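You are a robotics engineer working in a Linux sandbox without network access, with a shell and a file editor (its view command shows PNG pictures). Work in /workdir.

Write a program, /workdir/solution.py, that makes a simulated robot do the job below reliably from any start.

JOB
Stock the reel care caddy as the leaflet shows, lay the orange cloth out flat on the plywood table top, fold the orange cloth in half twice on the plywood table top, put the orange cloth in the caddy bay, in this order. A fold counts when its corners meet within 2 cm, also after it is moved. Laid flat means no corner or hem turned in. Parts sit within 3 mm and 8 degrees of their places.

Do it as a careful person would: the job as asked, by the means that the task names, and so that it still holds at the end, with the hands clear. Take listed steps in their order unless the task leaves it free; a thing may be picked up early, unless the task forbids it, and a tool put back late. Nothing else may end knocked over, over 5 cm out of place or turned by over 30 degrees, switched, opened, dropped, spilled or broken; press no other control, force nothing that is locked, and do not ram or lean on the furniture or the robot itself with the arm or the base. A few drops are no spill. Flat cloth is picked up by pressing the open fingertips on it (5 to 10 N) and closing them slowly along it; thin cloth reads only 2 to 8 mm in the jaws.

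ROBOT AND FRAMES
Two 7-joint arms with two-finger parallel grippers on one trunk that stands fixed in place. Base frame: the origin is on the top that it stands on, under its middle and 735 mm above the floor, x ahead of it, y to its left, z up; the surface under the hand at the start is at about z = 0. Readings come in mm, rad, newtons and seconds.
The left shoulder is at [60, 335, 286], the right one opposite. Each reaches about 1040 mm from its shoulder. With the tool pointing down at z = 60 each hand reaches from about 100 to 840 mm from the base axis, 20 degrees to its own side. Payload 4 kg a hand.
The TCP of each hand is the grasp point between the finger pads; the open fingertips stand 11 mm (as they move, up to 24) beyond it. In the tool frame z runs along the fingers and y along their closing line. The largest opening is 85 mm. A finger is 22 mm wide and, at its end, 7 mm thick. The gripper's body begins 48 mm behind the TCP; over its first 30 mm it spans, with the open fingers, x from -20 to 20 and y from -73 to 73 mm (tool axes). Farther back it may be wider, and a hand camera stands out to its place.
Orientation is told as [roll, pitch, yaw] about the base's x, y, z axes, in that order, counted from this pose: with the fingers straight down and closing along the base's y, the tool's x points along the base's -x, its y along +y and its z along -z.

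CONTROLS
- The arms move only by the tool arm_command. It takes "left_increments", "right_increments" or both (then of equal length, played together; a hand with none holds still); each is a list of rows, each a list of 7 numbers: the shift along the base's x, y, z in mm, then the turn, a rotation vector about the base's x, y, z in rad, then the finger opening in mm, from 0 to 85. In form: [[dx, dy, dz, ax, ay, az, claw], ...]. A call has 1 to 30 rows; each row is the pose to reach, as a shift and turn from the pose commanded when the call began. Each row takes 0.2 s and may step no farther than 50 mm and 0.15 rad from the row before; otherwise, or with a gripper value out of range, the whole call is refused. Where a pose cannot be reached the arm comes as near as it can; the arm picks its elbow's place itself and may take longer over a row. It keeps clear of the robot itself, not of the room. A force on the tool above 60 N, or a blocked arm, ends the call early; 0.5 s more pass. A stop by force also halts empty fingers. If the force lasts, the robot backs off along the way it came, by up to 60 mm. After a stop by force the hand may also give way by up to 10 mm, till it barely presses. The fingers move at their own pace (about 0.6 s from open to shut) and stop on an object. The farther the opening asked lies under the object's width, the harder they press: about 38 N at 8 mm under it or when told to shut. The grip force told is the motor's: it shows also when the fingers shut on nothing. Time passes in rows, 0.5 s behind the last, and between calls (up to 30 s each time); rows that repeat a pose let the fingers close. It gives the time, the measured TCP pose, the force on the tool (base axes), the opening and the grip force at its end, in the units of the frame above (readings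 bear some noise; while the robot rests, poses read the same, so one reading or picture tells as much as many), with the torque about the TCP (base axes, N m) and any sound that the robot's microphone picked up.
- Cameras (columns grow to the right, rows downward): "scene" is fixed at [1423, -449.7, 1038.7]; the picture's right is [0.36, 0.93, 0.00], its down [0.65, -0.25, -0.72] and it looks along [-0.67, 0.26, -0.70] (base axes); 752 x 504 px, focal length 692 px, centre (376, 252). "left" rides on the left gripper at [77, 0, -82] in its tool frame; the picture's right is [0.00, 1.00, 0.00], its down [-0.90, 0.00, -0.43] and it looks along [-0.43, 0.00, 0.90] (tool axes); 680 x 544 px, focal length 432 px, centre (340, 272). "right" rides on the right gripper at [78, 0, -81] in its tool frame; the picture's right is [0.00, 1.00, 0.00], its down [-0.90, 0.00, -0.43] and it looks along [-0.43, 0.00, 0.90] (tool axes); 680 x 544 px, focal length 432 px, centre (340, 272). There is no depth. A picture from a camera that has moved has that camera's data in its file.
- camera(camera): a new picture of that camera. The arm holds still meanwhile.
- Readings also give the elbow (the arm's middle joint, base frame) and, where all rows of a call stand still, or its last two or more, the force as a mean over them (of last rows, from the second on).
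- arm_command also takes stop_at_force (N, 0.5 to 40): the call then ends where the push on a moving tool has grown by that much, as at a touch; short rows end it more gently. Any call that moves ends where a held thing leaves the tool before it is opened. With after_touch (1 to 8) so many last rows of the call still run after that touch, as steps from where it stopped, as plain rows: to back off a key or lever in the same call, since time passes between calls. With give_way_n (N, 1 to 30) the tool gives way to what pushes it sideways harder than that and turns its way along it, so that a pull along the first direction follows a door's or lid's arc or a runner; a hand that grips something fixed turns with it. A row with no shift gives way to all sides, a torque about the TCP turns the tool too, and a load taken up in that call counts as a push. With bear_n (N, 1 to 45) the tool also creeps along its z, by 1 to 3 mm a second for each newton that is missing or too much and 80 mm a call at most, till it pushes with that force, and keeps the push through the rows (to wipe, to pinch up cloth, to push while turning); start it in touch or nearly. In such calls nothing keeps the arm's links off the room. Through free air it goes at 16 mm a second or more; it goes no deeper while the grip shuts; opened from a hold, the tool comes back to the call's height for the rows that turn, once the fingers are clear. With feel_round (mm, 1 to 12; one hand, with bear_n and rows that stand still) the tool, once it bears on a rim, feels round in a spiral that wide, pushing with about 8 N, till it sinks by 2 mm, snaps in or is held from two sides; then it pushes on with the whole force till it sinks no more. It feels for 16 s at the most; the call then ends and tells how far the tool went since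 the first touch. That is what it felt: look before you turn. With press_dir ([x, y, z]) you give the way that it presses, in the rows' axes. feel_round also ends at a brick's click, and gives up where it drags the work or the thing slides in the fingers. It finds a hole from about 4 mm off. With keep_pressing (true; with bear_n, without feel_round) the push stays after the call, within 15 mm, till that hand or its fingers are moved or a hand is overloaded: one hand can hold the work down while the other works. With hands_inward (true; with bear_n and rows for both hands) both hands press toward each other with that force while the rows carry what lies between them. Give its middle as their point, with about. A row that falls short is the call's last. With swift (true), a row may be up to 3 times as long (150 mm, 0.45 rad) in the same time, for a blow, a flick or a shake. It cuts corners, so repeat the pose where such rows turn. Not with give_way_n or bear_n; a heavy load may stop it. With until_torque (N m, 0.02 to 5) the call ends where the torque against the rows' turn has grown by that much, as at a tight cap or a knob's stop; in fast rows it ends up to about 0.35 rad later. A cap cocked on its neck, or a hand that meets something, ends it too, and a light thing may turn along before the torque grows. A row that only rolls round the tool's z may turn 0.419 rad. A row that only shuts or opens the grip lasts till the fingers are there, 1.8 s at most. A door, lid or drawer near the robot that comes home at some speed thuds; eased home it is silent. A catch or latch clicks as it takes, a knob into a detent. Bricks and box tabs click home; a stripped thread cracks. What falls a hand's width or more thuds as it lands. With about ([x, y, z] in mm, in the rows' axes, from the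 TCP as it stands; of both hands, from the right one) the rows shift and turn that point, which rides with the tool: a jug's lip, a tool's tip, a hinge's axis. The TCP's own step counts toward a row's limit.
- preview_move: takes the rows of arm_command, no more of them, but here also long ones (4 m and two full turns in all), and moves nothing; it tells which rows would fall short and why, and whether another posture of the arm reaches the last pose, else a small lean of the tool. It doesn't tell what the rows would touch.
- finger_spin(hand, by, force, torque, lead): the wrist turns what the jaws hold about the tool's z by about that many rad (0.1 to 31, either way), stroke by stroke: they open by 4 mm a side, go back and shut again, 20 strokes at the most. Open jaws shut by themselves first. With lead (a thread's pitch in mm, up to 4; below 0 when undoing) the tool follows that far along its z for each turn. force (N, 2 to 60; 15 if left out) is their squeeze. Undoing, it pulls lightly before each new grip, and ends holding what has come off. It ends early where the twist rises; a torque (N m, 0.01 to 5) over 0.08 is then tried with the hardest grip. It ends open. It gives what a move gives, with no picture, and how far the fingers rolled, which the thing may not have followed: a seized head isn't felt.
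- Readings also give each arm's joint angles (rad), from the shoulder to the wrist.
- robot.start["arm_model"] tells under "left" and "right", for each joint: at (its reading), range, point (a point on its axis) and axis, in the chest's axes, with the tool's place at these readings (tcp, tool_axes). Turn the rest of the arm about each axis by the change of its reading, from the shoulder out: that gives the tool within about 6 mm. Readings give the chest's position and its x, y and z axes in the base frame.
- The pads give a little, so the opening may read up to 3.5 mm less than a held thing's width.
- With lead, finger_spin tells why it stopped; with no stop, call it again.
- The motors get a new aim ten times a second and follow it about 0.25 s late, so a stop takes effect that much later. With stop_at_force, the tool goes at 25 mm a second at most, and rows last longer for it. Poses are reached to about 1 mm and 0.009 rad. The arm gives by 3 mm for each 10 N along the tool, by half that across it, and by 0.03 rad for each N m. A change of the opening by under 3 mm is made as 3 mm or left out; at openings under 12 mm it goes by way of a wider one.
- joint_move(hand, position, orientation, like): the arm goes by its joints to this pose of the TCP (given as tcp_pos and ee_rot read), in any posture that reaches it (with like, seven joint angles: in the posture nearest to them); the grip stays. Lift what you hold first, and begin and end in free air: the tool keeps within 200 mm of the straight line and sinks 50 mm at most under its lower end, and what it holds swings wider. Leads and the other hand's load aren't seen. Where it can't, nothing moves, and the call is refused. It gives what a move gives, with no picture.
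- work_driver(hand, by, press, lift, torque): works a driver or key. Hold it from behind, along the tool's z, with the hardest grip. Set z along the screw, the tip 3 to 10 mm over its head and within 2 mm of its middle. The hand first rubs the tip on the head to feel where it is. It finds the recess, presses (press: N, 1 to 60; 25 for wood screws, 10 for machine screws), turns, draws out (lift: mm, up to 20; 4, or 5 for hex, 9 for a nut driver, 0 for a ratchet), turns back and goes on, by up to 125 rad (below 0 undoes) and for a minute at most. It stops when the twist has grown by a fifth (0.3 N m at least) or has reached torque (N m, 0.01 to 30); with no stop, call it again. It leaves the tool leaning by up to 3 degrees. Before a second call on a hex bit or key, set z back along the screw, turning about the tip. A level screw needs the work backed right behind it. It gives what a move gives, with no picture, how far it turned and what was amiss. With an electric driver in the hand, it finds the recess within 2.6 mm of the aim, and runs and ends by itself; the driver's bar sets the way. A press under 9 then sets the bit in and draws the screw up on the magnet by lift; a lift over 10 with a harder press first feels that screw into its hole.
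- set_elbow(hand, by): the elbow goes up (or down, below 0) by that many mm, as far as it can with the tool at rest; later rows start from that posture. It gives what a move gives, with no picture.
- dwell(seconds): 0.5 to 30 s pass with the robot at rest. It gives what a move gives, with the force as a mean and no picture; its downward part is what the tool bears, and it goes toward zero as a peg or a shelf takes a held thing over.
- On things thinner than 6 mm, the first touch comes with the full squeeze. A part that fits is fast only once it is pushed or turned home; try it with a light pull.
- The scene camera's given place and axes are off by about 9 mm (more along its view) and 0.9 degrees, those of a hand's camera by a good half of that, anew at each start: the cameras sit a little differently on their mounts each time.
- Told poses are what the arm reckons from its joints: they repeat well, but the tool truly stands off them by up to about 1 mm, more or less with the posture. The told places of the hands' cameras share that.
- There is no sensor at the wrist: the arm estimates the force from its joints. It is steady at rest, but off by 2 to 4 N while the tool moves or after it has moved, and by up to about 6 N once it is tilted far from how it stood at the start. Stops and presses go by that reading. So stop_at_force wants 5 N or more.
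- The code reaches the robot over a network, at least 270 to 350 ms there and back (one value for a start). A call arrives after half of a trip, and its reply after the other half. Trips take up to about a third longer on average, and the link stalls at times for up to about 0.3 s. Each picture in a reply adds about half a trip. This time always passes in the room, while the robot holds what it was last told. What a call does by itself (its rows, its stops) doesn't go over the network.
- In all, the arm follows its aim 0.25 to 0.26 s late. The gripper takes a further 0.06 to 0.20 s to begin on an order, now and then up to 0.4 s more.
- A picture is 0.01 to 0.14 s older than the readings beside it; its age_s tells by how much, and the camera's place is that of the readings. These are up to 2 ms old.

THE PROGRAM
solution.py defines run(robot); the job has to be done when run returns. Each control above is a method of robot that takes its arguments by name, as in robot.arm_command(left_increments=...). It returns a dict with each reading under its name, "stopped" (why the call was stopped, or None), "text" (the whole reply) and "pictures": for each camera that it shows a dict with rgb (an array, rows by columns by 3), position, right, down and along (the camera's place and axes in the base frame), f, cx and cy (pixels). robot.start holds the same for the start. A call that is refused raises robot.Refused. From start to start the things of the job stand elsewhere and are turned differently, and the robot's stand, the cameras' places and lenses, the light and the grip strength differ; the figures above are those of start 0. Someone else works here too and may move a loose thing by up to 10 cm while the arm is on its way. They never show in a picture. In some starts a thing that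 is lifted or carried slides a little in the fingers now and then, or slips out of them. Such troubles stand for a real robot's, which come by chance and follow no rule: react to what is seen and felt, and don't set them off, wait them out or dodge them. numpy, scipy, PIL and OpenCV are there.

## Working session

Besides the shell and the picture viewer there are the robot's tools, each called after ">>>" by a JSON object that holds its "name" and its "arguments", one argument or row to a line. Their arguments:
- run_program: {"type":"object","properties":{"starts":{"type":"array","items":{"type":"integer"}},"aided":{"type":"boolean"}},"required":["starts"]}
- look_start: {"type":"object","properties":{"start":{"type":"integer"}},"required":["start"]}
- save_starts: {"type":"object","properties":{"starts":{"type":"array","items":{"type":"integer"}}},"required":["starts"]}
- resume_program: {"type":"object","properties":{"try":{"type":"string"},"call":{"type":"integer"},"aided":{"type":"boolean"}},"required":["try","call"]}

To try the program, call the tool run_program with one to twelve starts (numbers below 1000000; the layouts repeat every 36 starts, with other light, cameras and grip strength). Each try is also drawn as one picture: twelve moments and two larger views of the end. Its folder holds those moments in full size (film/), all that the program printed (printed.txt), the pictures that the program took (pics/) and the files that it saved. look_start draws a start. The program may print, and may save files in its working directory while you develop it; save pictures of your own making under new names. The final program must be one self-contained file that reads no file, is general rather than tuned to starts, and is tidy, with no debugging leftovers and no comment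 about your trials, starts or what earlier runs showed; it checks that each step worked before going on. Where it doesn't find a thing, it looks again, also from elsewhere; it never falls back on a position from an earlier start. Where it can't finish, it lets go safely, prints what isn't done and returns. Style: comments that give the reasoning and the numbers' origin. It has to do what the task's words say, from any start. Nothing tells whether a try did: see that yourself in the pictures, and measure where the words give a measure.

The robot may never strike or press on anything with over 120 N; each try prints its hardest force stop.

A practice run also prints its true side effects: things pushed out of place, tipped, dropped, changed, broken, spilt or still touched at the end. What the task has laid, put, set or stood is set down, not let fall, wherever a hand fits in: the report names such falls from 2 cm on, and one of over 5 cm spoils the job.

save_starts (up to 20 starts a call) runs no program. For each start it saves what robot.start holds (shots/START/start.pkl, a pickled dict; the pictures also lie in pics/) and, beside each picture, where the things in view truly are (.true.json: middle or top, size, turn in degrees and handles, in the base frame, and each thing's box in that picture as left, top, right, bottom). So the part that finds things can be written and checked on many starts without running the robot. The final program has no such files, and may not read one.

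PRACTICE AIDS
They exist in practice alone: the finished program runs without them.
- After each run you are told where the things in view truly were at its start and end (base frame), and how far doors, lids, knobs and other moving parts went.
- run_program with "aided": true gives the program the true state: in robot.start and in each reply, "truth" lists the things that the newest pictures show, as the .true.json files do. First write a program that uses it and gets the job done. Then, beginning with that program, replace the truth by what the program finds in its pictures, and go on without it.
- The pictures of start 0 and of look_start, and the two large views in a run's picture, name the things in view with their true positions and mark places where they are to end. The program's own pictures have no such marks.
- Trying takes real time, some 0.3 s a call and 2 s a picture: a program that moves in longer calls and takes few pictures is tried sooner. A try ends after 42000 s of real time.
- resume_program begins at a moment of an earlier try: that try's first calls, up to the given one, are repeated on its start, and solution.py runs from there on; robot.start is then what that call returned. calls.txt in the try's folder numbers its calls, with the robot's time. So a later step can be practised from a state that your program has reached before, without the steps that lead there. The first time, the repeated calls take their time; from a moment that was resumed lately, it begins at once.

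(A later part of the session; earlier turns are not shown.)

```bash
cd /workdir; cat src/60_stock*
```

```text
# ---------------------------------------------------------------------------- stocking

SURE = 0.33             # likeness: a container in plain view gives over 0.4, other things under 0.3
GRIP_HEIGHT = 48.0      # TCP over the foot: the fingertips clear the rack, the palm the caps
HOVER = 80.0            # over the grip: the fingertips pass over all caps

Grip = namedtuple("Grip", "merit room pose")


def hole_of(part, caddy, z=HOLE_Z):
    return to_base(caddy, (HOLE_U[part.hole], HOLE_V, z))


def in_its_hole(view, maps, part, caddy):
    """Whether the picture shows the container upright and fully down in its own hole."""
    rim = hole_of(part, caddy, RACK_Z)
    down = sharpen(view, maps, sunk(part, RACK_Z - HOLE_Z), rim, UP)
    on_top = sharpen(view, maps, part, rim, UP)
    return down.score > max(0.28, on_top.score) and dist(down.foot, rim) < 3.5


def finger_balls(pose):
    """The two fingers and their links as centres and radii."""
    balls = np.array([[0, side * (pose[6] / 2 + out), z, r] for side in (-1, 1) for out, z, r in
                      ((4, 14, 8), (5, 0, 10), (8, -15, 12), (20, -35, 17))])
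    return pose[:3] + balls[:, :3] @ axes_of(pose).T, balls[:, 3]


def in_tool(pose, sighting):
    """The sighting in the tool frame, once the pads have centred the container between them."""
    R = axes_of(pose)
    return Sighting((sighting.foot - pose[:3]) @ R * [1, 0, 1],
                    unit(sighting.axis @ R * [1, 0, 1]), sighting.score)


def upright(held, foot, facing, opening):
    """The pose that has the held container upright with its foot there."""
    pose = pose_at(foot, facing, toward(facing) * np.arctan2(held.axis[0], -held.axis[2]), opening)
    return changed(pose, by=-axes_of(pose) @ held.foot)


class Stocking:
    """Stands the containers in their holes, one after the other."""

    def __init__(self, rig, bench):
        self.rig, self.bench = rig, bench
        self.seen = {}        # by hole: the last sighting of each container that is still out
        self.seated = set()
        self.refuted = []     # (hole, foot) of sightings that a close look didn't bear out

    def hand_for(self, *points):
        """The arm on the bay's side works clear of the leaflet; it is taken if it reaches."""
        def strain(hand):
            spans = [dist(p[:2], SHOULDER[hand][:2]) for p in points]
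            behind = from_base(self.bench.frame(), SHOULDER[hand])[1] > 0
            return max(0, max(spans) - 690, SHORTEST - min(spans)) + behind

        return min(HANDS, key=strain)

    def look(self, hand):
        view = self.rig.look(hand)
        return view, paint_maps(view, self.bench.white[hand])

    def missing(self):
        return [part for part in PARTS if part.hole not in self.seated | set(self.seen)]

    def known(self):
        return {hole: Sighting(hole_of(PARTS[hole], self.bench.frame()), UP, 1.0)
                for hole in self.seated} | self.seen

    def gap(self, part, centres, radii):
        """How far these balls keep off the other containers, each taken as a chain of balls."""
        balls = [[0, 0, -1000, 0]]
        for hole, (foot, axis, _) in self.known().items():
            r, height = PARTS[hole].radius, height_of(PARTS[hole])
            if hole != part.hole:
                balls += [[*(foot + axis * s), r] for s in np.linspace(r / 2, height - r / 2, 9)]
        balls = np.array(balls)
        return (np.linalg.norm(centres[:, None] - balls[:, :3], axis=2)
                - balls[:, 3] - radii[:, None]).min()

    def spot_all(self, hand, centre):
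        """Note where one new picture shows the containers that are missing."""
        view, maps = self.look(hand)
        self.bench.follow_caddy(hand, view)
        caddy = self.bench.caddy[hand]
        rests = places(caddy, centre, 200, 3.0)
        rests = rests[np.where(rests[:, 2] > 0, True, self.bench.room_at(rests) > 10)]
        for hole, sighting in self.known().items():
            blank_out(view, maps, PARTS[hole], sighting)
        # The black and the white one come last: the others' caps and labels look like them.
        for part in sorted(self.missing(), key=lambda p: p.bands[0][2] in ("black", "white")):
            here = rests
            for foot in (foot for hole, foot in self.refuted if hole == part.hole):
                here = here[np.linalg.norm(here - foot, axis=1) > 25]
            sighting = find_standing(view, maps, part, here)
            if sighting.score < 0.45:
                if in_its_hole(view, maps, part, caddy):
                    self.seated.add(part.hole)
                    continue
                sighting = max(sighting, find_lying(view, maps, part, here), key=lambda s: s.score)
            if sighting.score > SURE:
                self.seen[part.hole] = sighting
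                blank_out(view, maps, part, sighting)

    def search(self):
        """Look at the bay from several sides, then round the caddy, till all containers show."""
        self.seen = {}
        for u, v in ((0, -26), (0, 90), (0, -230), (240, 0), (-240, 0)):
            spot = to_base(self.bench.frame(), (u, v, 0))
            hand = self.hand_for(spot)
            park(self.rig, self.bench, other(hand))
            for turned in (-1.1, 1.1, 0, -1.9, 1.9):
                # From 70 mm beyond the spot the camera looks back at it and sees things' sides.
                beyond = 70 * toward(heading(outward(hand, spot)) + turned)
                pose = above(hand, at(spot + beyond, 290), turned)
                if can_take(hand, pose) and self.bench.clearance(hand, pose) > 20:
                    travel(self.rig, self.bench, hand, pose)
                    self.spot_all(hand, spot)
                if not self.missing():
                    return
        self.refuted = []

    def top_grips(self, hand, part, foot):
        """Grips from above; closing across the rack's line is best, as so it goes in the hole."""
        along = self.bench.caddy[hand][2]
        for angle in np.radians(np.arange(-90, 91, 15)):
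            pose = reaching(hand, pose_at(foot + UP * GRIP_HEIGHT, along + angle,
                                          opening=2 * part.radius + 23))
            if can_take(hand, pose):
                room = min(self.gap(part, *finger_balls(pose)),
                           self.bench.clearance(hand, pose) + 10, 6)
                yield Grip(room - abs(angle), room, pose)

    def side_grips(self, hand, part, sighting):
        """Grips across a fallen container, with the fingers leaning toward its foot."""
        caddy, (foot, axis, _) = self.bench.caddy[hand], sighting
        along, body = unit(at(axis, 0)), [z for z, r, _ in part.bands if r == part.radius][-1]
        across = np.cross(UP, along)
        for lean, back, s, aside in itertools.product(
                np.radians([45, 35, 25, 15]), (0, np.pi), (min(body - 10, 42), 26), (0, -7, 7)):
            point = foot + axis * s
            pose = pose_at(point + across * aside, heading(along) + back, -along * lean,
                           2 * part.radius + 21)
            pose[:3] -= 10 * axes_of(pose)[:, 2]
            # The shut fingertips stay 2 mm off whatever lies under them.
            tips = [point + across * (aside + side * (part.radius + out))
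                    for side in (-1, 1) for out in (12, 18)]
            lowest = floor_under(caddy, np.array(tips)).max() + 2
            raised = max(0, lowest + tip_drop(changed(pose, opening=2 * part.radius)) - pose[2])
            pose[2] += raised
            if can_take(hand, pose) and lowest < point[2] + part.radius / 3:
                balls = [np.concatenate(pair) for pair in
                         zip(finger_balls(pose), (b[1:] for b in arm_balls(hand, pose)))]
                room = min(self.gap(part, *balls), self.bench.clearance(hand, pose) + 22, 8)
                yield Grip(room + 4 * lean - 0.2 * raised - 0.1 * abs(aside) + 0.05 * s, room, pose)

    def best_grip(self, hand, part, sighting):
        grips = (self.top_grips(hand, part, sighting.foot) if sighting.axis[2] == 1
                 else self.side_grips(hand, part, sighting))
        return max(grips, key=lambda grip: grip.merit, default=Grip(-np.inf, -np.inf, None))

    def close_on(self, hand, part):
        rig, width = self.rig, 2 * part.radius
        # 5 mm under its width presses with about 20 N: enough, and no harm to a thin tube.
        rig.go(hand, *(changed(rig.pose(hand), opening=width + d) for d in (5, -5)))
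        return self.holds(hand, part)

    def holds(self, hand, part):
        return (self.rig.read[hand + "_grip_force"] > 8
                and abs(self.rig.width(hand) - 2 * part.radius) < 4)

    def let_go(self, hand, part):
        rig = self.rig
        here = changed(rig.pose(hand), opening=max(rig.opening[hand], 2 * part.radius + 13))
        rig.go(hand, here)
        back = here[:3] - axes_of(here)[:, 2] * HOVER   # out along the fingers
        rig.go(hand, reaching(hand, pose_at(back, here[3], here[4:6], here[6])))

    def look_at_grip(self, hand, part, held):
        view, maps = self.look(hand)
        return view, find_in_grip(view, maps, part, self.rig.pose(hand), held)

    def stand_at(self, hand, part, held, foot, facing):
        """Carry what is held over the caps to that place, set it down upright and let go."""
        rig, opening = self.rig, self.rig.opening[hand]
        high = upright(held, at(foot, TALLEST + 25), facing, opening)
        rig.go(hand, changed(rig.pose(hand), z=max(high[2], 190)), high, step=25)
        if self.holds(hand, part):
            held = self.look_at_grip(hand, part, held)[1]
            rig.go(hand, upright(held, foot + 20 * UP, facing, opening), step=25)
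            rig.feel_down(hand, upright(held, foot - 6 * UP, facing, opening), 6)
        self.let_go(hand, part)

    def take(self, hand, part):
        """Grip the standing container; gives its sighting in the tool frame, or None."""
        rig, foot = self.rig, self.seen[part.hole].foot
        grip = self.best_grip(hand, part, self.seen[part.hole]).pose
        # Someone may move it at any time: look from above, and again from between the fingers.
        # From 20 mm aside the camera sees enough of even the squat jar's side.
        hover = changed(grip, opening=WIDE, by=UP * HOVER + 20 * toward(grip[3]))
        travel(rig, self.bench, hand, reaching(hand, hover))
        sighting = find_standing(*self.look(hand), part, places(self.bench.caddy[hand], foot, 21, 2))
        if sighting.score < SURE:
            self.refuted.append((part.hole, foot))
            return None
        self.seen[part.hole], grip = sighting, changed(grip, by=sighting.foot - foot)
        rig.go(hand, reaching(hand, changed(grip, by=UP * HOVER)))
        if rig.feel_down(hand, grip, 8):
            sighting = sharpen(*self.look(hand), part, sighting.foot, UP)
            # The palm hides the cap now, so the likeness is lower.
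            if sighting.score > 0.2 and self.close_on(hand, part):
                return in_tool(rig.pose(hand), sighting)
        self.let_go(hand, part)
        return None

    def low_way(self, part, start):
        """A way for the foot, just over the rack, between the others to its hole; or None."""
        caddy = self.bench.frame()
        across = toward(caddy[2] + np.pi / 2) * (part.radius + 4)
        outline = np.array([UP * 10, UP * 30, UP * 45 + across, UP * 45 - across])
        radii = np.array([part.radius, part.radius, 13, 13])

        def room(way):
            points = np.concatenate([np.linspace(a, b, 16) for a, b in zip(way, way[1:])])
            return self.gap(part, (points[:, None] + outline).reshape(-1, 3), np.tile(radii, 48))

        # Over to a lane that runs along the rack, down that lane, and square to the hole.
        end = HOLE_U[part.hole]
        ways = [np.vstack([start, to_base(caddy, [[u, v, z], [end, v, z], [end, HOLE_V, z]])])
                for u, v, z in grid((0, 20), (130, 70), 10, start[2]).reshape(-1, 3)]
        best = max(ways, key=lambda way: min(room(way), 8) - 0.01 * sum(map(dist, way, way[1:])))
        return best if room(best) > 3 else None

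    def carry(self, hand, part, held):
        """Bring the container over its hole, the foot 14 mm over the rim."""
        rig, caddy, grip = self.rig, self.bench.caddy[hand], self.rig.pose(hand)
        start, end, way = self.seen[part.hole].foot, hole_of(part, caddy, RACK_Z + 14), None
        # Carried low it has little way to fall; otherwise it goes over all the caps.
        if abs(wrap(caddy[2] - grip[3])) < 0.1 and not self.missing() and start[2] == BAY_Z:
            way = self.low_way(part, at(start, end[2]))
        if way is not None:
            rig.go(hand, *(upright(held, p, caddy[2], grip[6]) for p in way), stop_at_force=10)
        if way is None or dist(rig.pose(hand)[:3], upright(held, end, caddy[2], 0)[:3]) > 5:
            high = upright(held, at(end, max(TALLEST, start[2]) + 22), caddy[2], grip[6])
            if self.holds(hand, part):
                rig.go(hand, changed(rig.pose(hand), z=high[2]), high,
                       upright(held, end + 10 * UP, caddy[2], grip[6]), step=25)

    def insert(self, hand, part, held):
        """Lower the container into its hole and let go; gives None then, else how it is held."""
        rig, opening = self.rig, self.rig.opening[hand]
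        for attempt in range(3):
            if not self.holds(hand, part):
                break
            # It may have slid on the way, and the caddy stands loose: look at both.
            view, held = self.look_at_grip(hand, part, held)
            if not self.bench.check_caddy(hand, view):
                break
            caddy = self.bench.caddy[hand]
            over, down = (upright(held, hole_of(part, caddy, z), caddy[2], opening)
                          for z in (RACK_Z + 5, HOLE_Z - 8))
            rig.go(hand, changed(over, z=max(over[2], rig.pose(hand)[2])))
            rig.go(hand, over, down, stop_at_force=6)
            if attempt and rig.pose(hand)[2] > down[2] + 14 and self.holds(hand, part):
                rig.go(hand, rig.pose(hand), bear_n=8, feel_round=3)
                rig.go(hand, changed(rig.pose(hand), z=down[2]), stop_at_force=6)
            if rig.pose(hand)[2] < down[2] + 14:   # on the rim it would be 28 mm short
                self.let_go(hand, part)
                return None
            rig.go(hand, changed(rig.pose(hand), z=over[2] + 8))
        return held

    def seat(self, hand, part):
        rig, bench, held = self.rig, self.bench, self.take(hand, part)
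        if held is None:
            return
        self.refuted, facing = [], rig.pose(hand)[3]
        self.carry(hand, part, held)
        held = self.insert(hand, part, held)
        if held is None:
            rig.go(hand, changed(rig.pose(hand), opening=WIDE, by=15 * toward(bench.caddy[hand][2])))
            view, maps = self.look(hand)
            if bench.check_caddy(hand, view) and in_its_hole(view, maps, part, bench.caddy[hand]):
                self.seated.add(part.hole)
        elif self.holds(hand, part):
            self.stand_at(hand, part, held, self.seen[part.hole].foot, facing)   # to start afresh
        else:
            self.let_go(hand, part)

    def stand_up(self, hand, part):
        """Pick up a fallen container, turn it upright and stand it on the free table top."""
        rig, bench, sighting, looks = self.rig, self.bench, self.seen[part.hole], []
        middle = sighting.foot + sighting.axis * height_of(part) / 2
        for turned in (-1.2, 1.2):
            beyond = 10 * toward(heading(outward(hand, middle)) + turned)
            travel(rig, bench, hand, above(hand, at(middle + beyond, 150), turned))
            looks.append(self.look(hand))
        sighting = fit_freely(looks, part, sighting)
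        grip = self.best_grip(hand, part, sighting).pose
        if sighting.score < 0.28 or grip is None:
            self.refuted.append((part.hole, self.seen[part.hole].foot))
            return
        travel(rig, bench, hand, reaching(hand, changed(grip, z=TALLEST + 50)))
        if not rig.feel_down(hand, grip, 7):
            rig.go(hand, changed(rig.pose(hand), by=3 * UP))
        if not self.close_on(hand, part):
            self.let_go(hand, part)
            return
        self.refuted, grip, options = [], rig.pose(hand), []
        held = in_tool(grip, sighting)
        for foot, facing in itertools.product(places(bench.frame(), bench.frame(), 280, 40),
                                              np.radians(np.arange(0, 360, 30))):
            if (bench.room_at(foot) > 60 and 350 < dist(foot[:2], SHOULDER[hand][:2]) < 660
                    and abs(from_base(bench.frame(), foot)[0]) < 220):   # short of the cloth
                pose = upright(held, foot, facing, grip[6])
                if all(can_take(hand, changed(pose, by=UP * up)) for up in (0, 140)):
                    room = min(bench.clearance(hand, pose, TALLEST),
                               self.gap(part, *arm_balls(hand, pose)), 30)
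                    options.append((room - 0.02 * dist(foot, middle)
                                    - 3 * abs(wrap(facing - grip[3])), foot, facing))
        if options:
            self.stand_at(hand, part, held, *max(options, key=lambda option: option[0])[1:])
        else:
            self.let_go(hand, part)

    def stock(self):
        """Go on till all containers stand in their holes."""
        for _ in range(4 * len(PARTS)):
            if self.missing():
                self.search()
            jobs = [(self.hand_for(sighting.foot, hole_of(PARTS[hole], self.bench.frame())),
                     PARTS[hole], sighting) for hole, sighting in sorted(self.seen.items())]
            # In the leaflet's order, except that one which is hemmed in waits for the others.
            rooms = [min(self.best_grip(*job).room, 0) for job in jobs]
            if not jobs or max(rooms) < -15:
                break
            hand, part, sighting = jobs[np.argmax(rooms)]
            park(self.rig, self.bench, other(hand))
            (self.seat if sighting.axis[2] == 1 else self.stand_up)(hand, part)
            del self.seen[part.hole]
        left = [part.name for part in PARTS if part.hole not in self.seated]
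        if left:
            raise Trouble("not in the caddy's holes: " + ", ".join(left))
```

```bash
cd /workdir; ls runs | sed 's/_start.*//' | sort | uniq -c | tr '\n' ';'; echo; cat dev/evs.py; ls dev tmp/edge_src; for r in runs/0[12]*; do n=$(grep -c -i 'fold' $r/log.txt 2>/dev/null); [ "$n" != "0" ] && [ -n "$n" ] && echo -n "$(basename $r):$n "; done
```

```text
      1 002;      1 004;      4 005;      8 006;      5 007;     12 008;     12 009;     12 010;      1 011;      1 012;      1 013;      1 014;      1 015;      1 016;      1 017;      1 018;      1 019;      1 020;      1 021;      1 022;      1 023;      1 024;      1 025;      1 026;      1 027;      1 028;     12 029;      1 030;      1 031;      1 032;     12 033;
import sys,json,glob,numpy as np
def show(d):
    print('==',d)
    for l in open(d+'/log.txt'):
        if l.startswith('EV '):
            e=json.loads(l[3:]); k=e['kind']; s='%4d #%d %s'%(e['t'],e['n'],k)
            if e.get('own'):
                o=np.array(e['own']); D=np.linalg.norm(o[:,None]-o,axis=2)
                if k=='look': s+=' open %.2f area %.2f sides %s z %s'%(e['open'],e['area'],[int(D[i,(i+1)%4]) for i in range(4)],o[:,2].astype(int).tolist())
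                else: s+=' GAPS %s excess %s top %d'%(sorted(int(D[i,j]) for i in range(4) for j in range(i))[:2 if k=='fold1' else 6],np.round(e.get('excess',0)).astype(int).tolist(),e['top'])
            else: s+=' '+' '.join('%s=%s'%(a,b) for a,b in e.items() if a not in('kind','n','t'))
            print(s)
        elif l.startswith('NOTE') and '-v' in sys.argv or 'Trouble' in l[:25] or 'Refused:' in l: print('      ',l.rstrip().replace('array','').replace('np.float64','').replace('  ',' ')[5:190])
for a in sys.argv[1:]:
    if a[0]!='-':
        for d in sorted(glob.glob('/workdir/runs/'+a)): show(d)
dev:
build.sh
crop.py
e1.py
e2.py
e3.py
e4.py
evs.py
flats.py
hook.py
lab.py
labx.py
lays.py
lg.sh
lib0.py
load.py
looks.py
m1.py
mkset.py
mock.py
mont.py
raw.py
res.sh
seq.py
t1.py
t10.py
t11.py
t12.py
t13.py
t14.py
t15.py
t16.py
t17.py
t2.py
t20.py
t21.py
t22.py
t23.py
t24.py
t25.py
t26.py
t27.py
t28.py
t29.py
t3.py
t30.py
t31.py
t32.py
t33.py
t34.py
t35.py
t36.py
t37.py
t38.py
t39.py
t4.py
t40.py
t5.py
t6.py
t7.py
t8.py
t9.py
vis1.py
x1.py
x2.py
x3.py
x4.py
x5.py
x6.py
x7.py

tmp/edge_src:
10_head.py
20_view.py
25_arms.py
30_caddy.py
40_parts.py
50_bench.py
60_stock.py
70_outline.py
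75_plan.py
77_edge.py
80_cloth.py
90_run.py
010_start0:5 010_start1:1 010_start15:1 010_start2:1 010_start24:5 010_start3:5 010_start31:1 010_start33:1 010_start4:4 010_start5:1 010_start6:3 010_start7:5 014_start24:1 015_start24:1 016_start24:1 017_start24:1 018_start24:1 019_start24:1 020_start24:1 021_start24:1 022_start24:1 023_start24:1 029_start0:2 029_start15:4 029_start3:2 
```

```bash
cd /workdir; grep -h -i 'fold[12]' runs/010_start{0,24,3,4,6,7}/log.txt runs/029_start{0,15,3}/log.txt | cut -c1-330 | head -40; echo; cat dev/lab.py | head -60; echo; cat tmp/edge_src/77_edge.py | head -90
```

```text
TRUTH fold1 open 0.49 top 22.0 [[528, -196, 1], [524, -196, 4], [211, -195, 1], [215, -202, 1]] sides [313.   5. 313.   8.] diag 317 309
TRUTH fold2 open 0.22 top 40.0 [[253, -320, 2], [228, -312, 1], [178, -324, 1], [204, -398, 2]] sides [92. 26. 51. 78.] diag 75 89
TRUTH fold1 open 0.5 top 25.0 [[324, -340, 2], [630, -298, 3], [641, -291, 1], [330, -328, 1]] sides [ 13. 309.  13. 313.] diag 321 302
TRUTH fold2 open 0.29 top 39.0 [[295, -326, 1], [326, -320, 1], [276, -240, 1], [266, -238, 21]] sides [95. 32. 94. 22.] diag 88 104
TRUTH fold1 open 0.27 top 58.0 [[128, -231, 6], [112, -282, 2], [378, -401, 3], [359, -373, 1]] sides [271.  54. 291.  34.] diag 302 263
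    F.fold(ol, lambda q: 0); ol = F.look(); truth_cloth('fold2', ol)
TRUTH fold1 open 0.52 top 24.0 [[420, -185, 1], [204, -132, 1], [152, -131, 4], [403, -250, 1]] sides [ 67. 222.  52. 278.] diag 273 231
TRUTH fold2 open 0.52 top 24.0 [[420, -185, 1], [204, -132, 1], [152, -131, 4], [403, -250, 1]] sides [ 67. 222.  52. 278.] diag 273 231
TRUTH fold1 open 0.95 top 25.0 [[820, -389, 2], [900, -106, 25], [615, 2, 4], [531, -284, 1]] sides [307. 295. 305. 298.] diag 441 410
TRUTH fold2 open 0.95 top 25.0 [[820, -389, 2], [900, -106, 25], [615, 2, 4], [531, -284, 1]] sides [307. 295. 305. 298.] diag 441 410
TRUTH fold1 open 0.5 top 26.0 [[528, -226, 2], [225, -202, 25], [190, -218, 5], [507, -208, 1]] sides [ 28. 305.  43. 317.] diag 338 283
TRUTH fold2 open 0.31 top 39.0 [[299, -207, 2], [277, -220, 25], [234, -394, 5], [331, -309, 1]] sides [107.  34. 180. 129.] diag 198 107
    ol = F.look(360); ev('fold1', excess=ol.excess(SIDE, SIDE / 2), **cloth_now())
EV {"kind": "fold1", "n": 131, "t": 392, "excess": [8.27, -2.1, 6.79, 0.21, 0.75], "own": [[667.0, -212.0, 1.0], [583.0, -511.0, 1.0], [572.0, -515.0, 1.0], [636.0, -223.0, 4.0]], "open": 0.52, "top": 18.0}
EV {"kind": "fold2", "n": 144, "t": 436, "excess": [10.06, 13.24, 7.08, 0.59, 12.36], "own": [[566.0, -378.0, 1.0], [556.0, -379.0, 1.0], [544.0, -386.0, 1.0], [520.0, -340.0, 2.0]], "open": 0.27, "top": 28.0}
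    ol = F.look(360); ev('fold1', excess=ol.excess(SIDE, SIDE / 2), **cloth_now())

# ======================= lab helpers (aided, resumed)
def lab_start(robot, run='009'):
    start = int(os.getcwd().split('start')[-1]); rig = Rig(robot); bench = load_state(rig, f'/workdir/runs/{run}_start{start}/state.pkl'); save_state(rig, bench)
    rig.wait(0.5)
    for h in HANDS: rig.opening[h] = 0.0 if rig.width(h) < 9 else float(min(85, round(rig.width(h))))
    return rig, bench
def truth(tag, cam='scene'):
    PROXY.camera(camera=cam); t = PROXY.truth.get('orange cloth'); o = np.array(t['own_corners'])
    print('TRUTH' if cam != 'scene' else 'truth', tag, 'open', t['lies_open'], 'top', t.get('top_z'), o.astype(int).tolist(), 'sides', np.linalg.norm(o - np.roll(o, 1, 0), axis=1).round(), 'diag', round(dist(o[0], o[2])), round(dist(o[1], o[3])))
    return o
def lab_pose(hand, point, closing, opening, lean=None):
    best = None
    for facing in (closing - np.pi / 2, closing + np.pi / 2):
        twist = wrap(facing - heading(outward(hand, point)))
        for l in ([lean] if lean is not None else np.radians([0, 8, -8, 16, -16, 24, -24, 32, -32, 40, -40])):
            pose = tips_at(at(point, 1), facing, toward(facing) * l if lean is None else l, opening); pose[2] = 1 + tip_drop(pose)
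            c = 3 * np.sum(np.square(l)) + 0.03 * twist ** 2 + 100 * (not can_take(hand, pose))
            if best is None or c < best[0]: best = c, pose
    return best[1]
def lab_pinch(rig, bench, hand, pose, force=7, shift=np.zeros(3), steps=6, settle=5):
    if dist(rig.pose(hand)[:2], pose[:2]) > 250: travel(rig, bench, hand, reaching(hand, changed(pose, by=70 * UP)))
    else: rig.go(hand, changed(rig.pose(hand), z=max(rig.pose(hand)[2], 70)), reaching(hand, changed(pose, by=45 * UP)))
    rig.go(hand, changed(pose, by=15 * UP), changed(pose, by=3 * UP), step=12)
    here = rig.pose(hand)
    rig.go(hand, *[here] * settle, *(changed(here, opening=pose[6] * (1 - k), by=shift * k) for k in list(np.linspace(0, 1, steps + 1)[1:]) + [1, 1]), bear_n=force, press_dir=[0, 0, -1])
    w0 = rig.width(hand); rig.go(hand, changed(rig.pose(hand), by=8 * UP))
    print('PINCH', hand, 'opening', pose[6], 'force', force, 'w', w0, rig.width(hand))
def lab_unpinch(rig, hand, opening, shift=np.zeros(3), force=5):
    here = rig.pose(hand)
    rig.go(hand, *[here] * 4, *(changed(here, opening=opening * k, by=shift * k) for k in (0.2, 0.4, 0.6, 0.8, 1, 1)), bear_n=force, press_dir=[0, 0, -1])
    rig.go(hand, changed(rig.pose(hand), by=40 * UP))
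def lab_lay(rig, bench, hand, end, trail, length, turn_by=0.0, lean=0.0, rel=30, floor=0.0):
    hold = Hold({hand: rig.pose(hand)}); F = Folding(rig, bench)
    F.carry(hold, [(at(hold.middle, z), hold.heading) for z in (40, length / 2, length + 25)])
    way = [p + floor * UP for p in laying(Lane(at(end, 0), 0, trail), length)]; h0 = hold.heading; m0 = hold.middle
    F.carry(hold, [(m0 + (way[0] - m0) * t, h0 + turn_by * t) for t in np.linspace(0, 1, 6)[1:]]); rig.wait(1.0); truth('hang'); print('w', rig.width(hand))
    F.carry(hold, [(p, hold.heading, trail * lean * (k > 1)) for k, p in enumerate(way)], step=16); truth('laid', hand)
    F.release([hand], rel, -12 * trail)
def lab_look(rig, bench, hand, spot, tag):
    travel(rig, bench, hand, overlook(hand, spot, 420)); o = truth(tag, hand)
    print('spread of corners', max(dist(a, b) for a in o for b in o)); return o, see_cloth(View(PROXY.last, rig.mount[hand]), bench, hand, spot)
def lab_pair(p, q, closing, opening, apart):
    """poses for both hands at p (left) and q (right), leaning apart"""
    d = unit(at(q - p, 0)); poses = {}
    for hand, point, s in (('left', p, 1), ('right', q, -1)):
        best = None
        for facing in (closing - np.pi / 2, closing + np.pi / 2):
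            tw = abs(wrap(facing - heading(outward(hand, point))))
            if best is None or tw < best[0]: best = tw, facing
        pose = tips_at(at(point, 1), best[1], d * s * apart, opening); pose[2] = 1 + tip_drop(pose); poses[hand] = pose
    return poses
def lab_lay2(rig, bench, end, trail, length, turn_by=0.0, lean=0.0, rel=30, floor=0.0, poses=None):
    hold = Hold(poses or {h: rig.pose(h) for h in HANDS}); F = Folding(rig, bench)
    F.carry(hold, [(at(hold.middle, z), hold.heading) for z in (40, length / 2, length + 25)])
    way = [p + floor * UP for p in laying(Lane(at(end, 0), 0, trail), length)]; h0 = hold.heading; m0 = hold.middle
    F.carry(hold, [(m0 + (way[0] - m0) * t, h0 + turn_by * t) for t in np.linspace(0, 1, 6)[1:]]); rig.wait(1.0); truth('hang'); print('w', rig.width('left'), rig.width('right'))
    F.carry(hold, [(p, hold.heading, trail * lean * (k > 1)) for k, p in enumerate(way)], step=16); truth('laid', 'right')
    F.release(HANDS, rel, -12 * trail)
def lab_touch(rig, bench, poses):
    for hand, pose in poses.items():

# -------------------------------------------------------- taking the cloth by its faces

# A pinch from above shifts folded layers against each other by 10 mm and more. So the folded
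# cloth is slid till a hem juts over the table's edge, and taken there between the flat pads.
# Its four corners are listed counterclockwise, beginning with the two of that hem.
DEPTH = 28.0                    # of the pads' 37 mm, this much takes the hem
TAKING = np.radians(60)         # lean of the fingers as they take it
LAYING = np.radians([40, 30, 20, 10])   # and as they lay it: the most that the arm can do


def axis_of(quad):
    """The way from the hem into the cloth."""
    return unit(at(quad[2] + quad[3] - quad[0] - quad[1], 0))


def hem_first(quad, outward):
    return np.roll(quad, -np.argmax((quad + np.roll(quad, -1, 0)) @ outward), 0)


def moved(quad, shift, angle):
    middle = at(quad.mean(0), 0)
    return (quad - middle) @ turn(angle).T + middle + shift


def clamp(hand, point, axis, lean, opening=0.0):
    """The fingertips at the point, closing along the axis and leaning toward it."""
    facing = heading(outward(hand, point))
    return tips_at(point, facing + wrap(heading(axis) + np.pi / 2 - facing, np.pi), axis * lean, opening)


def taking(hand, tip, axis):
    """Poses from above, round the hem, and onto it."""
    return [clamp(hand, tip - axis * back + UP * up, axis, lean, 70) for back, up, lean in
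            ((50, 120, TAKING / 2), (55, 25, TAKING), (40, 0, TAKING), (0, 0, TAKING))]


def folding_over(hand, tip, axis, goal, lean):
    """Poses that bring the held hem up, over the fold and down to the goal. The way is a roof of
    45 degrees, on which the cloth hangs slack, so that what lies on the table stays there."""
    span = dist(tip[:2], goal[:2])
    return [clamp(hand, tip + (goal - tip) * [share, share, 0] + UP * up, axis, tilt) for share, up, tilt in
            ((0.06, 0.16 * span, 0.8), (0.3, 0.42 * span, 0.3), (0.5, 0.52 * span, 0),
             (0.72, 0.42 * span, 0), (0.92, 0.22 * span, -0.7 * lean), (1, 32 - 20 * lean, -lean))]


def all_workable(bench, hand, poses):
    return all(workable(bench, {hand: pose}, 4) for pose in poses)


def overhangs(bench, length, then):
    """(cost, hand, quad) of places where cloth of that length can be taken at the table's edge;
    then(hand, quad) is the cost of going on from there."""
    middle, inward = bench.edge
    places = []
    for along, askew, hand in itertools.product(np.arange(-600, 601, 25), np.radians(np.arange(-40, 41, 10)), HANDS):
        # The pad is 22 mm wide; its nearer corner stays 5 mm off the table.
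        tip = middle + np.cross(inward, UP) * along - inward * (5 + 11 * abs(np.sin(askew)))
        quad = to_base([*tip[:2], heading(inward) + askew],
                       [[s - DEPTH, t * SIDE / 4, 0] for s, t in ((0, 1), (0, -1), (length, -1), (length, 1))])
        if bench.off_caddy(border_of(quad, 10)).min() < 20 or bench.cloth_room(quad[2:]).min() < 15:
            continue
        poses = taking(hand, tip, axis_of(quad))
        if all_workable(bench, hand, poses):
            strain = max(dist(pose[:3] - WRIST_BACK * axes_of(pose)[:, 2], SHOULDER[hand]) for pose in poses)
            places.append((2 * askew ** 2 + max(strain - 660, 0) / 100 + then(hand, quad), hand, quad))
    return [place for place in cheapest(places, 12) if place[0] < np.inf]


def laying_lean(bench, hand, quad):
    """The most that the hand can lean as it folds this cloth over; None if it can't."""
    axis = axis_of(quad)
    tip, goal = (quad[0] + quad[1]) / 2 + axis * DEPTH, (quad[2] + quad[3]) / 2 - axis * DEPTH
    return next((lean for lean in LAYING if all_workable(
        bench, hand, folding_over(hand, tip, axis, goal + 15 * axis, lean))), None)


def slide_ways(bench, quad, target):
    """(cost, (shift, turn) steps) that bring the cloth to the target, round the caddy."""
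    shift = at(target.mean(0) - quad.mean(0), 0)
    least = wrap(heading(axis_of(target)) - heading(axis_of(quad)))
    angles = {least, least - 2 * np.pi * np.sign(least) * (abs(least) > 2.4)}
    for angle, late, bow in itertools.product(angles, (1, 3, 0.5), (0, -40, 40, -80, 80)):
        steps = [(shift * t + np.cross(UP, unit(shift)) * bow * 4 * t * (1 - t), angle * t ** late)
                 for t in np.linspace(0, 1, 11)]
        quads = np.array([moved(quad, *step) for step in steps[1:]])
        # It keeps off the caddy, and well over half of it on the table.
        if (bench.off_caddy(border_of(quads.transpose(1, 0, 2), 8)).min() > 12
                and ((quads.mean(1) - bench.edge[0]) @ bench.edge[1]).min() > 35):
            yield np.linalg.norm(shift) / 400 + 0.15 * abs(angle) + 0.1 * (late != 1) + abs(bow) / 300, steps
```

```bash
cd /workdir; grep -l swift runs/*/log.txt | head; for r in runs/01[1-9]* runs/02[0-8]* runs/03[0-2]*; do echo "== $(basename $r)"; grep -i '^truth\|^PINCH' $r/log.txt | sed 's/sides.*//; s/  */ /g' | cut -c1-125; done | head -230
```

```text
== 011_start24
== 012_start0
== 013_start24
truth begin open 0.5 top 25.0 [[324, -340, 2], [630, -298, 3], [641, -291, 1], [330, -328, 1]] 
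PINCH right opening 85.0 force 7 w 3.6 3.6
truth mid85 lifted open 0.34 top 65.0 [[406, -359, 4], [581, -305, 3], [594, -303, 1], [400, -345, 2]] 
truth mid85 after open 0.42 top 34.0 [[393, -366, 4], [599, -303, 3], [610, -298, 2], [386, -352, 2]] 
PINCH right opening 60.0 force 10 w 4.8 4.5
truth open60 lifted open 0.35 top 74.0 [[436, -369, 1], [568, -325, 3], [577, -323, 1], [430, -352, 1]] 
truth open60 after open 0.39 top 45.0 [[404, -371, 5], [578, -320, 3], [586, -319, 1], [403, -355, 1]] 
PINCH right opening 50.0 force 7 w 0.0 0.0
truth edge short lifted open 0.4 top 44.0 [[404, -371, 5], [584, -319, 3], [592, -318, 1], [403, -355, 1]] 
truth edge short after open 0.4 top 44.0 [[404, -371, 5], [584, -319, 3], [592, -318, 1], [403, -355, 1]] 
PINCH right opening 56.0 force 7 w 0.0 0.0
truth edge corner lifted open 0.4 top 44.0 [[404, -371, 5], [584, -319, 3], [592, -318, 1], [403, -354, 1]] 
truth edge corner after open 0.4 top 44.0 [[402, -368, 5], [584, -319, 3], [592, -318, 1], [404, -355, 2]] 
TRUTH end open 0.4 top 44.0 [[402, -368, 5], [584, -319, 3], [592, -318, 1], [404, -355, 2]] 
== 014_start24
truth begin open 0.5 top 25.0 [[324, -340, 2], [630, -298, 3], [641, -291, 1], [330, -328, 1]] 
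PINCH right opening 56.0 force 8 w 6.7 2.5
truth hang open 0.1 top 183.0 [[792, -301, 31], [842, -262, 34], [842, -256, 19], [806, -257, 15]] 
TRUTH laid open 0.23 top 46.0 [[719, -291, 1], [765, -253, 3], [767, -254, 1], [759, -237, 1]] 
TRUTH fold2 open 0.25 top 37.0 [[719, -291, 1], [767, -253, 3], [768, -254, 1], [760, -237, 1]] 
PINCH right opening 76.0 force 8 w 5.9 4.8
truth hang open 0.13 top 238.0 [[596, -126, 209], [587, -81, 206], [587, -82, 200], [591, -73, 199]] 
TRUTH laid open 0.21 top 42.0 [[786, -235, 12], [778, -189, 8], [778, -190, 3], [782, -181, 1]] 
TRUTH moved open 0.25 top 31.0 [[781, -251, 1], [805, -215, 1], [784, -193, 1], [784, -180, 1]] 
== 015_start24
truth begin open 0.5 top 25.0 [[324, -340, 2], [630, -298, 3], [641, -291, 1], [330, -328, 1]] 
PINCH left opening 56.0 force 8 w 3.6 3.6
PINCH right opening 56.0 force 8 w 3.9 3.9
truth hang open 0.09 top 194.0 [[759, -264, 45], [806, -283, 45], [809, -276, 22], [786, -239, 28]] 
TRUTH laid open 0.23 top 38.0 [[690, -283, 1], [736, -293, 2], [754, -284, 3], [717, -237, 1]] 
TRUTH fold2 open 0.26 top 31.0 [[690, -283, 1], [737, -293, 1], [755, -285, 4], [718, -238, 1]] 
PINCH left opening 64.0 force 8 w 5.9 5.9
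PINCH right opening 64.0 force 8 w 1.7 1.7
truth hang open 0.13 top 205.0 [[711, -198, 42], [834, -174, 43], [834, -169, 42], [740, -158, 52]] 
TRUTH laid open 0.21 top 47.0 [[701, -214, 1], [756, -205, 5], [737, -167, 1], [696, -167, 3]] 
TRUTH moved open 0.25 top 34.0 [[704, -216, 1], [763, -214, 5], [758, -144, 1], [704, -169, 1]] 
== 016_start24
truth begin open 0.5 top 25.0 [[324, -340, 2], [630, -298, 3], [641, -291, 1], [330, -328, 1]] 
PINCH [5.9, 4.5] [3.1, 4.5]
truth hang open 0.08 top 184.0 [[811, -299, 36], [841, -293, 43], [842, -281, 17], [828, -274, 16]] 
TRUTH laid open 0.24 top 43.0 [[694, -314, 1], [703, -306, 4], [721, -292, 1], [717, -278, 1]] 
TRUTH fold2 open 0.26 top 40.0 [[694, -314, 1], [704, -306, 3], [722, -292, 2], [717, -279, 1]] 
TRUTH slid open 0.26 top 40.0 [[740, -358, 1], [749, -350, 3], [767, -336, 2], [763, -323, 1]] 
PINCH [3.9] [2.5]
truth hang open 0.25 top 194.0 [[645, -255, 2], [650, -109, 163], [769, -173, 6], [686, -243, 1]] 
TRUTH laid open 0.24 top 50.0 [[635, -252, 1], [804, -217, 1], [775, -227, 1], [677, -253, 1]] 
TRUTH moved open 0.27 top 44.0 [[635, -252, 1], [809, -211, 1], [758, -209, 3], [676, -250, 1]] 
== 017_start24
truth begin open 0.5 top 25.0 [[324, -340, 2], [630, -298, 3], [641, -291, 1], [330, -328, 1]] 
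TRUTH slid open 0.49 top 17.0 [[596, -115, 3], [630, -417, 1], [637, -425, -4], [609, -116, 2]] 
PINCH faces 30.0 [-0.6 0.4 -0.4]
truth mid open 0.49 top 17.0 [[596, -115, 3], [630, -417, 1], [637, -425, -4], [609, -116, 2]] 
truth late open 0.49 top 17.0 [[596, -115, 3], [630, -417, 1], [637, -425, -4], [609, -116, 2]] 
truth down open 0.49 top 17.0 [[596, -115, 3], [630, -417, 1], [637, -425, -4], [609, -116, 2]] 
TRUTH fold2 open 0.49 top 17.0 [[596, -115, 3], [630, -417, 1], [637, -425, -4], [609, -116, 1]] 
== 018_start24
truth begin open 0.5 top 25.0 [[324, -340, 2], [630, -298, 3], [641, -291, 1], [330, -328, 1]] 
TRUTH slid open 0.5 top 26.0 [[266, -424, 0], [578, -394, 3], [588, -387, 1], [273, -412, 0]] 
PINCH faces 0.0 [-0.6 -1.5 -3.6]
truth mid open 0.5 top 26.0 [[266, -424, 0], [578, -394, 3], [588, -387, 1], [273, -412, 0]] 
truth late open 0.5 top 26.0 [[266, -424, 0], [578, -394, 3], [588, -387, 1], [273, -412, 0]] 
truth down open 0.5 top 26.0 [[266, -424, 0], [578, -394, 3], [588, -387, 1], [273, -412, 0]] 
TRUTH fold2 open 0.5 top 26.0 [[266, -424, 0], [578, -394, 3], [588, -387, 1], [273, -412, 0]] 
== 019_start24
truth begin open 0.5 top 25.0 [[324, -340, 2], [630, -298, 3], [641, -291, 1], [330, -328, 1]] 
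truth slid open 0.47 top 26.0 [[241, -426, -14], [553, -428, -3], [564, -418, -10], [249, -416, -9]] 
truth slid open 0.44 top 27.0 [[239, -425, -26], [551, -429, -19], [562, -418, -20], [247, -417, -17]] 
truth slid open 0.4 top 26.0 [[242, -423, -41], [551, -419, -33], [562, -414, -28], [248, -412, -29]] 
PINCH faces 2.5 [-1.2 -0.9 -0.4]
truth mid open 0.32 top 146.0 [[242, -419, -43], [417, -391, 142], [554, -415, -45], [248, -409, -30]] 
truth late open 0.27 top 68.0 [[240, -417, -43], [280, -393, 68], [473, -429, -86], [246, -409, -29]] 
truth down open 0.17 top 31.0 [[197, -411, -25], [251, -400, 22], [338, -418, -185], [213, -410, -16]] 
TRUTH fold2 open 0.22 top -677.0 [[310, -375, -691], [269, -488, -734], [262, -401, -732], [334, -367, -677]] 
== 020_start24
truth begin open 0.5 top 25.0 [[324, -340, 2], [630, -298, 3], [641, -291, 1], [330, -328, 1]] 
PINCH edge 5.3 3.1
truth pinched open 0.45 top 33.0 [[341, -332, 7], [613, -300, 3], [627, -294, 1], [340, -323, 3]] 
PINCH [2.8] [2.5]
truth hang open 0.15 top 188.0 [[764, -318, 75], [875, -281, 70], [879, -272, 51], [782, -304, 71]] 
TRUTH laid open 0.29 top 37.0 [[612, -332, 1], [723, -276, 3], [735, -266, 3], [618, -334, 9]] 
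TRUTH fold2 open 0.3 top 31.0 [[612, -333, 1], [724, -276, 3], [735, -267, 3], [617, -334, 9]] 
== 021_start24
truth begin open 0.5 top 25.0 [[324, -340, 2], [630, -298, 3], [641, -291, 1], [330, -328, 1]] 
PINCH [7.6, 7.3] [3.9, 4.5] [np.float64(7.9), np.float64(8.8)]
TRUTH pinched open 0.37 top 44.0 [[369, -341, 3], [580, -318, 3], [590, -316, 2], [368, -330, 2]] 
truth hang open 0.08 top 186.0 [[787, -281, 29], [825, -286, 42], [825, -284, 31], [812, -268, 24]] 
TRUTH laid open 0.21 top 48.0 [[685, -304, 1], [686, -314, 4], [691, -311, 2], [689, -291, 2]] 
truth released open 0.26 top 36.0 [[685, -304, 1], [687, -314, 5], [692, -311, 2], [689, -291, 2]] 
TRUTH fold2 open 0.26 top 36.0 [[685, -304, 1], [687, -314, 5], [692, -311, 2], [689, -291, 2]] 
== 022_start24
truth begin open 0.5 top 25.0 [[324, -340, 2], [630, -298, 3], [641, -291, 1], [330, -328, 1]] 
PINCH [8.7, 8.4] [3.6, 6.7] [np.float64(17.6), np.float64(19.3)]
TRUTH pinched open 0.37 top 36.0 [[367, -337, 3], [579, -321, 3], [591, -318, 2], [369, -326, 2]] 
truth hang open 0.11 top 179.0 [[792, -283, 30], [831, -279, 42], [840, -261, 30], [795, -273, 36]] 
TRUTH laid open 0.22 top 46.0 [[674, -311, 1], [680, -320, 2], [691, -310, 1], [664, -298, 2]] 
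truth released open 0.26 top 36.0 [[677, -310, 1], [685, -318, 2], [696, -308, 1], [666, -297, 3]] 
TRUTH fold2 open 0.26 top 36.0 [[677, -310, 1], [685, -318, 2], [696, -308, 1], [666, -297, 3]] 
== 023_start24
truth begin open 0.5 top 25.0 [[324, -340, 2], [630, -298, 3], [641, -291, 1], [330, -328, 1]] 
PINCH [6.4, 6.7] [5.9, 5.6] [np.float64(18.4), np.float64(17.7)]
TRUTH pinched open 0.4 top 35.0 [[357, -338, 3], [593, -312, 3], [605, -305, 1], [361, -328, 1]] 
truth hang open 0.08 top 180.0 [[795, -282, 28], [819, -273, 31], [819, -257, 15], [807, -258, 16]] 
TRUTH laid open 0.22 top 45.0 [[682, -306, 1], [701, -302, 2], [703, -289, 2], [699, -282, 1]] 
truth released open 0.26 top 31.0 [[683, -306, 1], [702, -302, 2], [703, -288, 2], [700, -282, 1]] 
TRUTH fold2 open 0.26 top 31.0 [[683, -306, 1], [702, -302, 2], [703, -288, 2], [700, -282, 1]] 
== 024_start24
TRUTH begin open 0.26 top 36.0 [[685, -304, 1], [687, -314, 5], [692, -311, 2], [689, -291, 2]] 
PINCH [5.6] [5.3] [np.float64(7.3)]
TRUTH pinched open 0.21 top 56.0 [[657, -305, 1], [650, -312, 7], [664, -312, 2], [661, -292, 2]] 
truth hang open 0.1 top 162.0 [[770, -299, 15], [799, -302, 33], [797, -302, 17], [786, -293, 18]] 
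TRUTH laid open 0.2 top 57.0 [[695, -303, 1], [684, -308, 7], [698, -306, 3], [696, -294, 3]] 
truth released open 0.23 top 49.0 [[696, -303, 1], [685, -308, 7], [699, -306, 3], [697, -295, 3]] 
TRUTH end open 0.23 top 49.0 [[696, -303, 1], [685, -308, 7], [699, -306, 3], [697, -295, 3]] 
== 025_start24
TRUTH begin open 0.26 top 36.0 [[685, -304, 1], [687, -314, 5], [692, -311, 2], [689, -291, 2]] 
PINCH [10.4] [10.4] [np.float64(13.1)]
TRUTH pinched open 0.18 top 40.0 [[672, -301, 1], [670, -300, 10], [677, -306, 1], [675, -289, 2]] 
truth hang open 0.11 top 125.0 [[611, -299, 11], [639, -306, 47], [631, -298, 19], [613, -282, 15]] 
TRUTH laid open 0.15 top 46.0 [[649, -299, 1], [695, -306, 12], [679, -301, 1], [648, -275, 1]] 
truth released open 0.22 top 31.0 [[673, -298, 1], [719, -311, 7], [703, -300, 1], [673, -273, 1]] 
TRUTH end open 0.22 top 31.0 [[673, -298, 1], [719, -311, 7], [703, -300, 1], [673, -273, 1]] 
== 026_start24
TRUTH begin open 0.26 top 36.0 [[685, -304, 1], [687, -314, 5], [692, -311, 2], [689, -291, 2]] 
PINCH [7.3, 0.0] [4.8, 0.0] [np.float64(7.5), np.float64(7.8)]
TRUTH pinched open 0.21 top 57.0 [[678, -299, 1], [682, -309, 3], [686, -306, 2], [681, -286, 2]] 
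truth hang open 0.11 top 176.0 [[796, -236, 1], [836, -239, 12], [834, -241, 8], [817, -246, 10]] 
TRUTH laid open 0.19 top 62.0 [[714, -241, 1], [749, -235, 3], [747, -236, 1], [733, -250, 1]] 
truth released open 0.22 top 49.0 [[722, -236, 1], [759, -228, 3], [757, -229, 1], [744, -245, 1]] 
TRUTH end open 0.22 top 49.0 [[722, -236, 1], [759, -228, 3], [757, -229, 1], [744, -245, 1]] 
== 027_start24
TRUTH begin open 0.26 top 36.0 [[685, -304, 1], [687, -314, 5], [692, -311, 2], [689, -291, 2]] 
PINCH [7.3] [3.9] [np.float64(7.4)]
TRUTH pinched open 0.21 top 56.0 [[662, -279, 1], [657, -287, 5], [667, -284, 2], [666, -266, 2]] 
truth hang open 0.09 top 217.0 [[700, -316, 10], [724, -340, 39], [736, -318, 28], [733, -304, 33]] 
TRUTH laid open 0.23 top 58.0 [[664, -286, 1], [649, -277, 7], [672, -261, 4], [672, -251, 1]] 
truth released open 0.26 top 38.0 [[665, -287, 1], [651, -278, 7], [674, -262, 4], [673, -252, 1]] 
TRUTH end open 0.26 top 38.0 [[665, -287, 1], [651, -278, 7], [674, -262, 4], [673, -252, 1]] 
== 028_start3
truth begin open 0.95 top 19.0 [[889, -248, 1], [904, 55, 19], [596, 79, 1], [612, -200, 1]] 
TRUTH swept open 0.97 top 15.0 [[889, -248, 1], [912, 64, 9], [597, 81, 1], [612, -200, 1]] 
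truth pressed open 0.97 top 15.0 [[889, -248, 1], [914, 65, 2], [597, 82, 1], [612, -200, 1]] 
TRUTH lifted open 0.97 top 16.0 [[889, -248, 1], [910, 61, 16], [597, 82, 1], [612, -200, 1]] 
truth pressed open 0.97 top 15.0 [[889, -248, 1], [915, 64, 1], [597, 82, 1], [612, -200, 1]] 
TRUTH lifted open 0.97 top 16.0 [[889, -248, 1], [910, 61, 16], [597, 82, 1], [612, -200, 1]] 
truth later open 0.97 top 16.0 [[889, -248, 1], [910, 61, 16], [597, 82, 1], [612, -200, 1]] 
TRUTH slid open 0.89 top 20.0 [[900, -239, 2], [910, 61, 16], [614, 93, 1], [626, -190, 1]] 
== 030_start24
TRUTH begin open 0.5 top 25.0 [[324, -340, 2], [630, -298, 3], [641, -291, 1], [330, -328, 1]] gaps {'12': 13, '03': 13}
TRUTH fold2 open 0.5 top 25.0 [[324, -340, 2], [630, -298, 3], [641, -291, 1], [330, -328, 1]] gaps {'12': 13, '03': 13}
== 031_start24
TRUTH begin open 0.5 top 25.0 [[324, -340, 2], [630, -298, 3], [641, -291, 1], [330, -328, 1]] gaps {'12': 13, '03': 13}
TRUTH mid open 0.35 top 129.0 [[621, -304, 84], [709, -189, 3], [708, -176, 1], [652, -376, 1]] gaps {'12': 13}
TRUTH mid open 0.32 top 49.0 [[624, -222, 40], [709, -188, 3], [708, -176, 1], [652, -374, 1]] gaps {'12': 12}
TRUTH fold2 open 0.33 top 37.0 [[699, -169, 16], [709, -188, 3], [708, -176, 1], [653, -374, 1]] gaps {'01': 25, '02': 18, '1
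TRUTH stow open 0.28 top 27.0 [[510, -427, -49], [494, -420, -43], [502, -419, -54], [465, -261, 1]] gaps {'01': 18, '02': 12
== 032_start24
TRUTH pinched max 249 x [-120, 109, 126, -116] y [-20, 10, 20, -8] z [3, 3, 2, 1] at [481.0, -318.0] top 42.0 w [4.5, 4.5]
TRUTH base hang max 42 x [-23, 15, 11, -3] y [-3, -11, 3, 10] z [40, 56, 32, 34] at [725.0, -302.0] top 193.0 w [4.5, 4.5]
TRUTH base max 51 x [-32, 0, 19, 13] y [-4, -12, 0, 16] z [1, 3, 1, 1] at [616.0, -326.0] top 47.0 w [4.5, 4.5]
TRUTH base hang max 37 x [-22, 13, 10, -1] y [-5, -9, 4, 9] z [43, 56, 32, 33] at [732.0, -302.0] top 193.0 w [4.5, 4.5]
TRUTH base max 54 x [-34, 0, 20, 14] y [-6, -11, 3, 13] z [1, 2, 2, 1] at [615.0, -326.0] top 47.0 w [4.5, 4.5]
TRUTH back hang max 32 x [-19, 12, 7, 1] y [-5, -7, 5, 8] z [47, 55, 31, 33] at [478.0, -344.0] top 193.0 w [4.5, 4.5]
TRUTH back max 36 x [-8, 23, -6, -10] y [-8, -8, 8, 7] z [14, 1, 1, 2] at [599.0, -331.0] top 47.0 w [4.5, 4.5]
TRUTH taut hang max 35 x [-23, 10, 9, 4] y [-6, -8, 4, 10] z [30, 43, 22, 22] at [730.0, -306.0] top 181.0 w [4.5, 4.5]
TRUTH taut max 48 x [-30, -1, 18, 13] y [-3, -10, 2, 12] z [1, 2, 3, 1] at [616.0, -328.0] top 47.0 w [4.5, 4.5]
TRUTH taut hang max 38 x [-25, 11, 10, 4] y [-5, -9, 6, 8] z [42, 56, 34, 34] at [738.0, -303.0] top 192.0 w [4.5, 4.5]
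TRUTH taut max 47 x [-30, -2, 18, 14] y [-1, -11, 2, 10] z [1, 3, 4, 1] at [615.0, -330.0] top 48.0 w [4.5, 4.5]
TRUTH taut back hang max 38 x [-25, 11, 9, 5] y [-7, -7, 6, 8] z [45, 55, 33, 33] at [488.0, -344.0] top 193.0 w [4.5, 4.5]
TRUTH taut back max 35 x [-9, 24, -4, -10] y [-8, -6, 10, 4] z [14, 1, 1, 2] at [598.0, -330.0] top 47.0 w [4.5, 4.5]
TRUTH taut nodrag hang max 33 x [-19, 10, 7, 2] y [-6, -8, 5, 10] z [39, 55, 33, 33] at [693.0, -312.0] top 192.0 w [4.5, 4.5
TRUTH taut nodrag max 49 x [-30, -1, 18, 13] y [-7, -10, 5, 13] z [1, 2, 5, 1] at [655.0, -316.0] top 47.0 w [4.5, 4.5]
TRUTH slack hang max 46 x [-29, 15, 11, 4] y [-3, -6, 6, 4] z [33, 49, 25, 26] at [726.0, -306.0] top 181.0 w [4.5, 4.5]
TRUTH slack max 50 x [-29, -3, 20, 13] y [-5, -8, 5, 8] z [1, 3, 5, 1] at [614.0, -325.0] top 47.0 w [4.5, 4.5]
TRUTH taut hang max 35 x [-22, 9, 10, 4] y [-5, -8, 7, 7] z [31, 48, 23, 23] at [730.0, -306.0] top 181.0 w [4.5, 4.5]
TRUTH taut max 47 x [-29, -2, 17, 14] y [-1, -12, 4, 9] z [1, 2, 5, 1] at [616.0, -331.0] top 47.0 w [4.5, 4.5]
TRUTH released max 48 x [-29, -3, 18, 14] y [-2, -11, 4, 9] z [1, 2, 5, 1] at [616.0, -331.0] top 32.0 w [42.3, 42.3]grep: runs/011_start24/log.txt: No such file or directory
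grep: runs/012_start0/log.txt: No such file or directory
```

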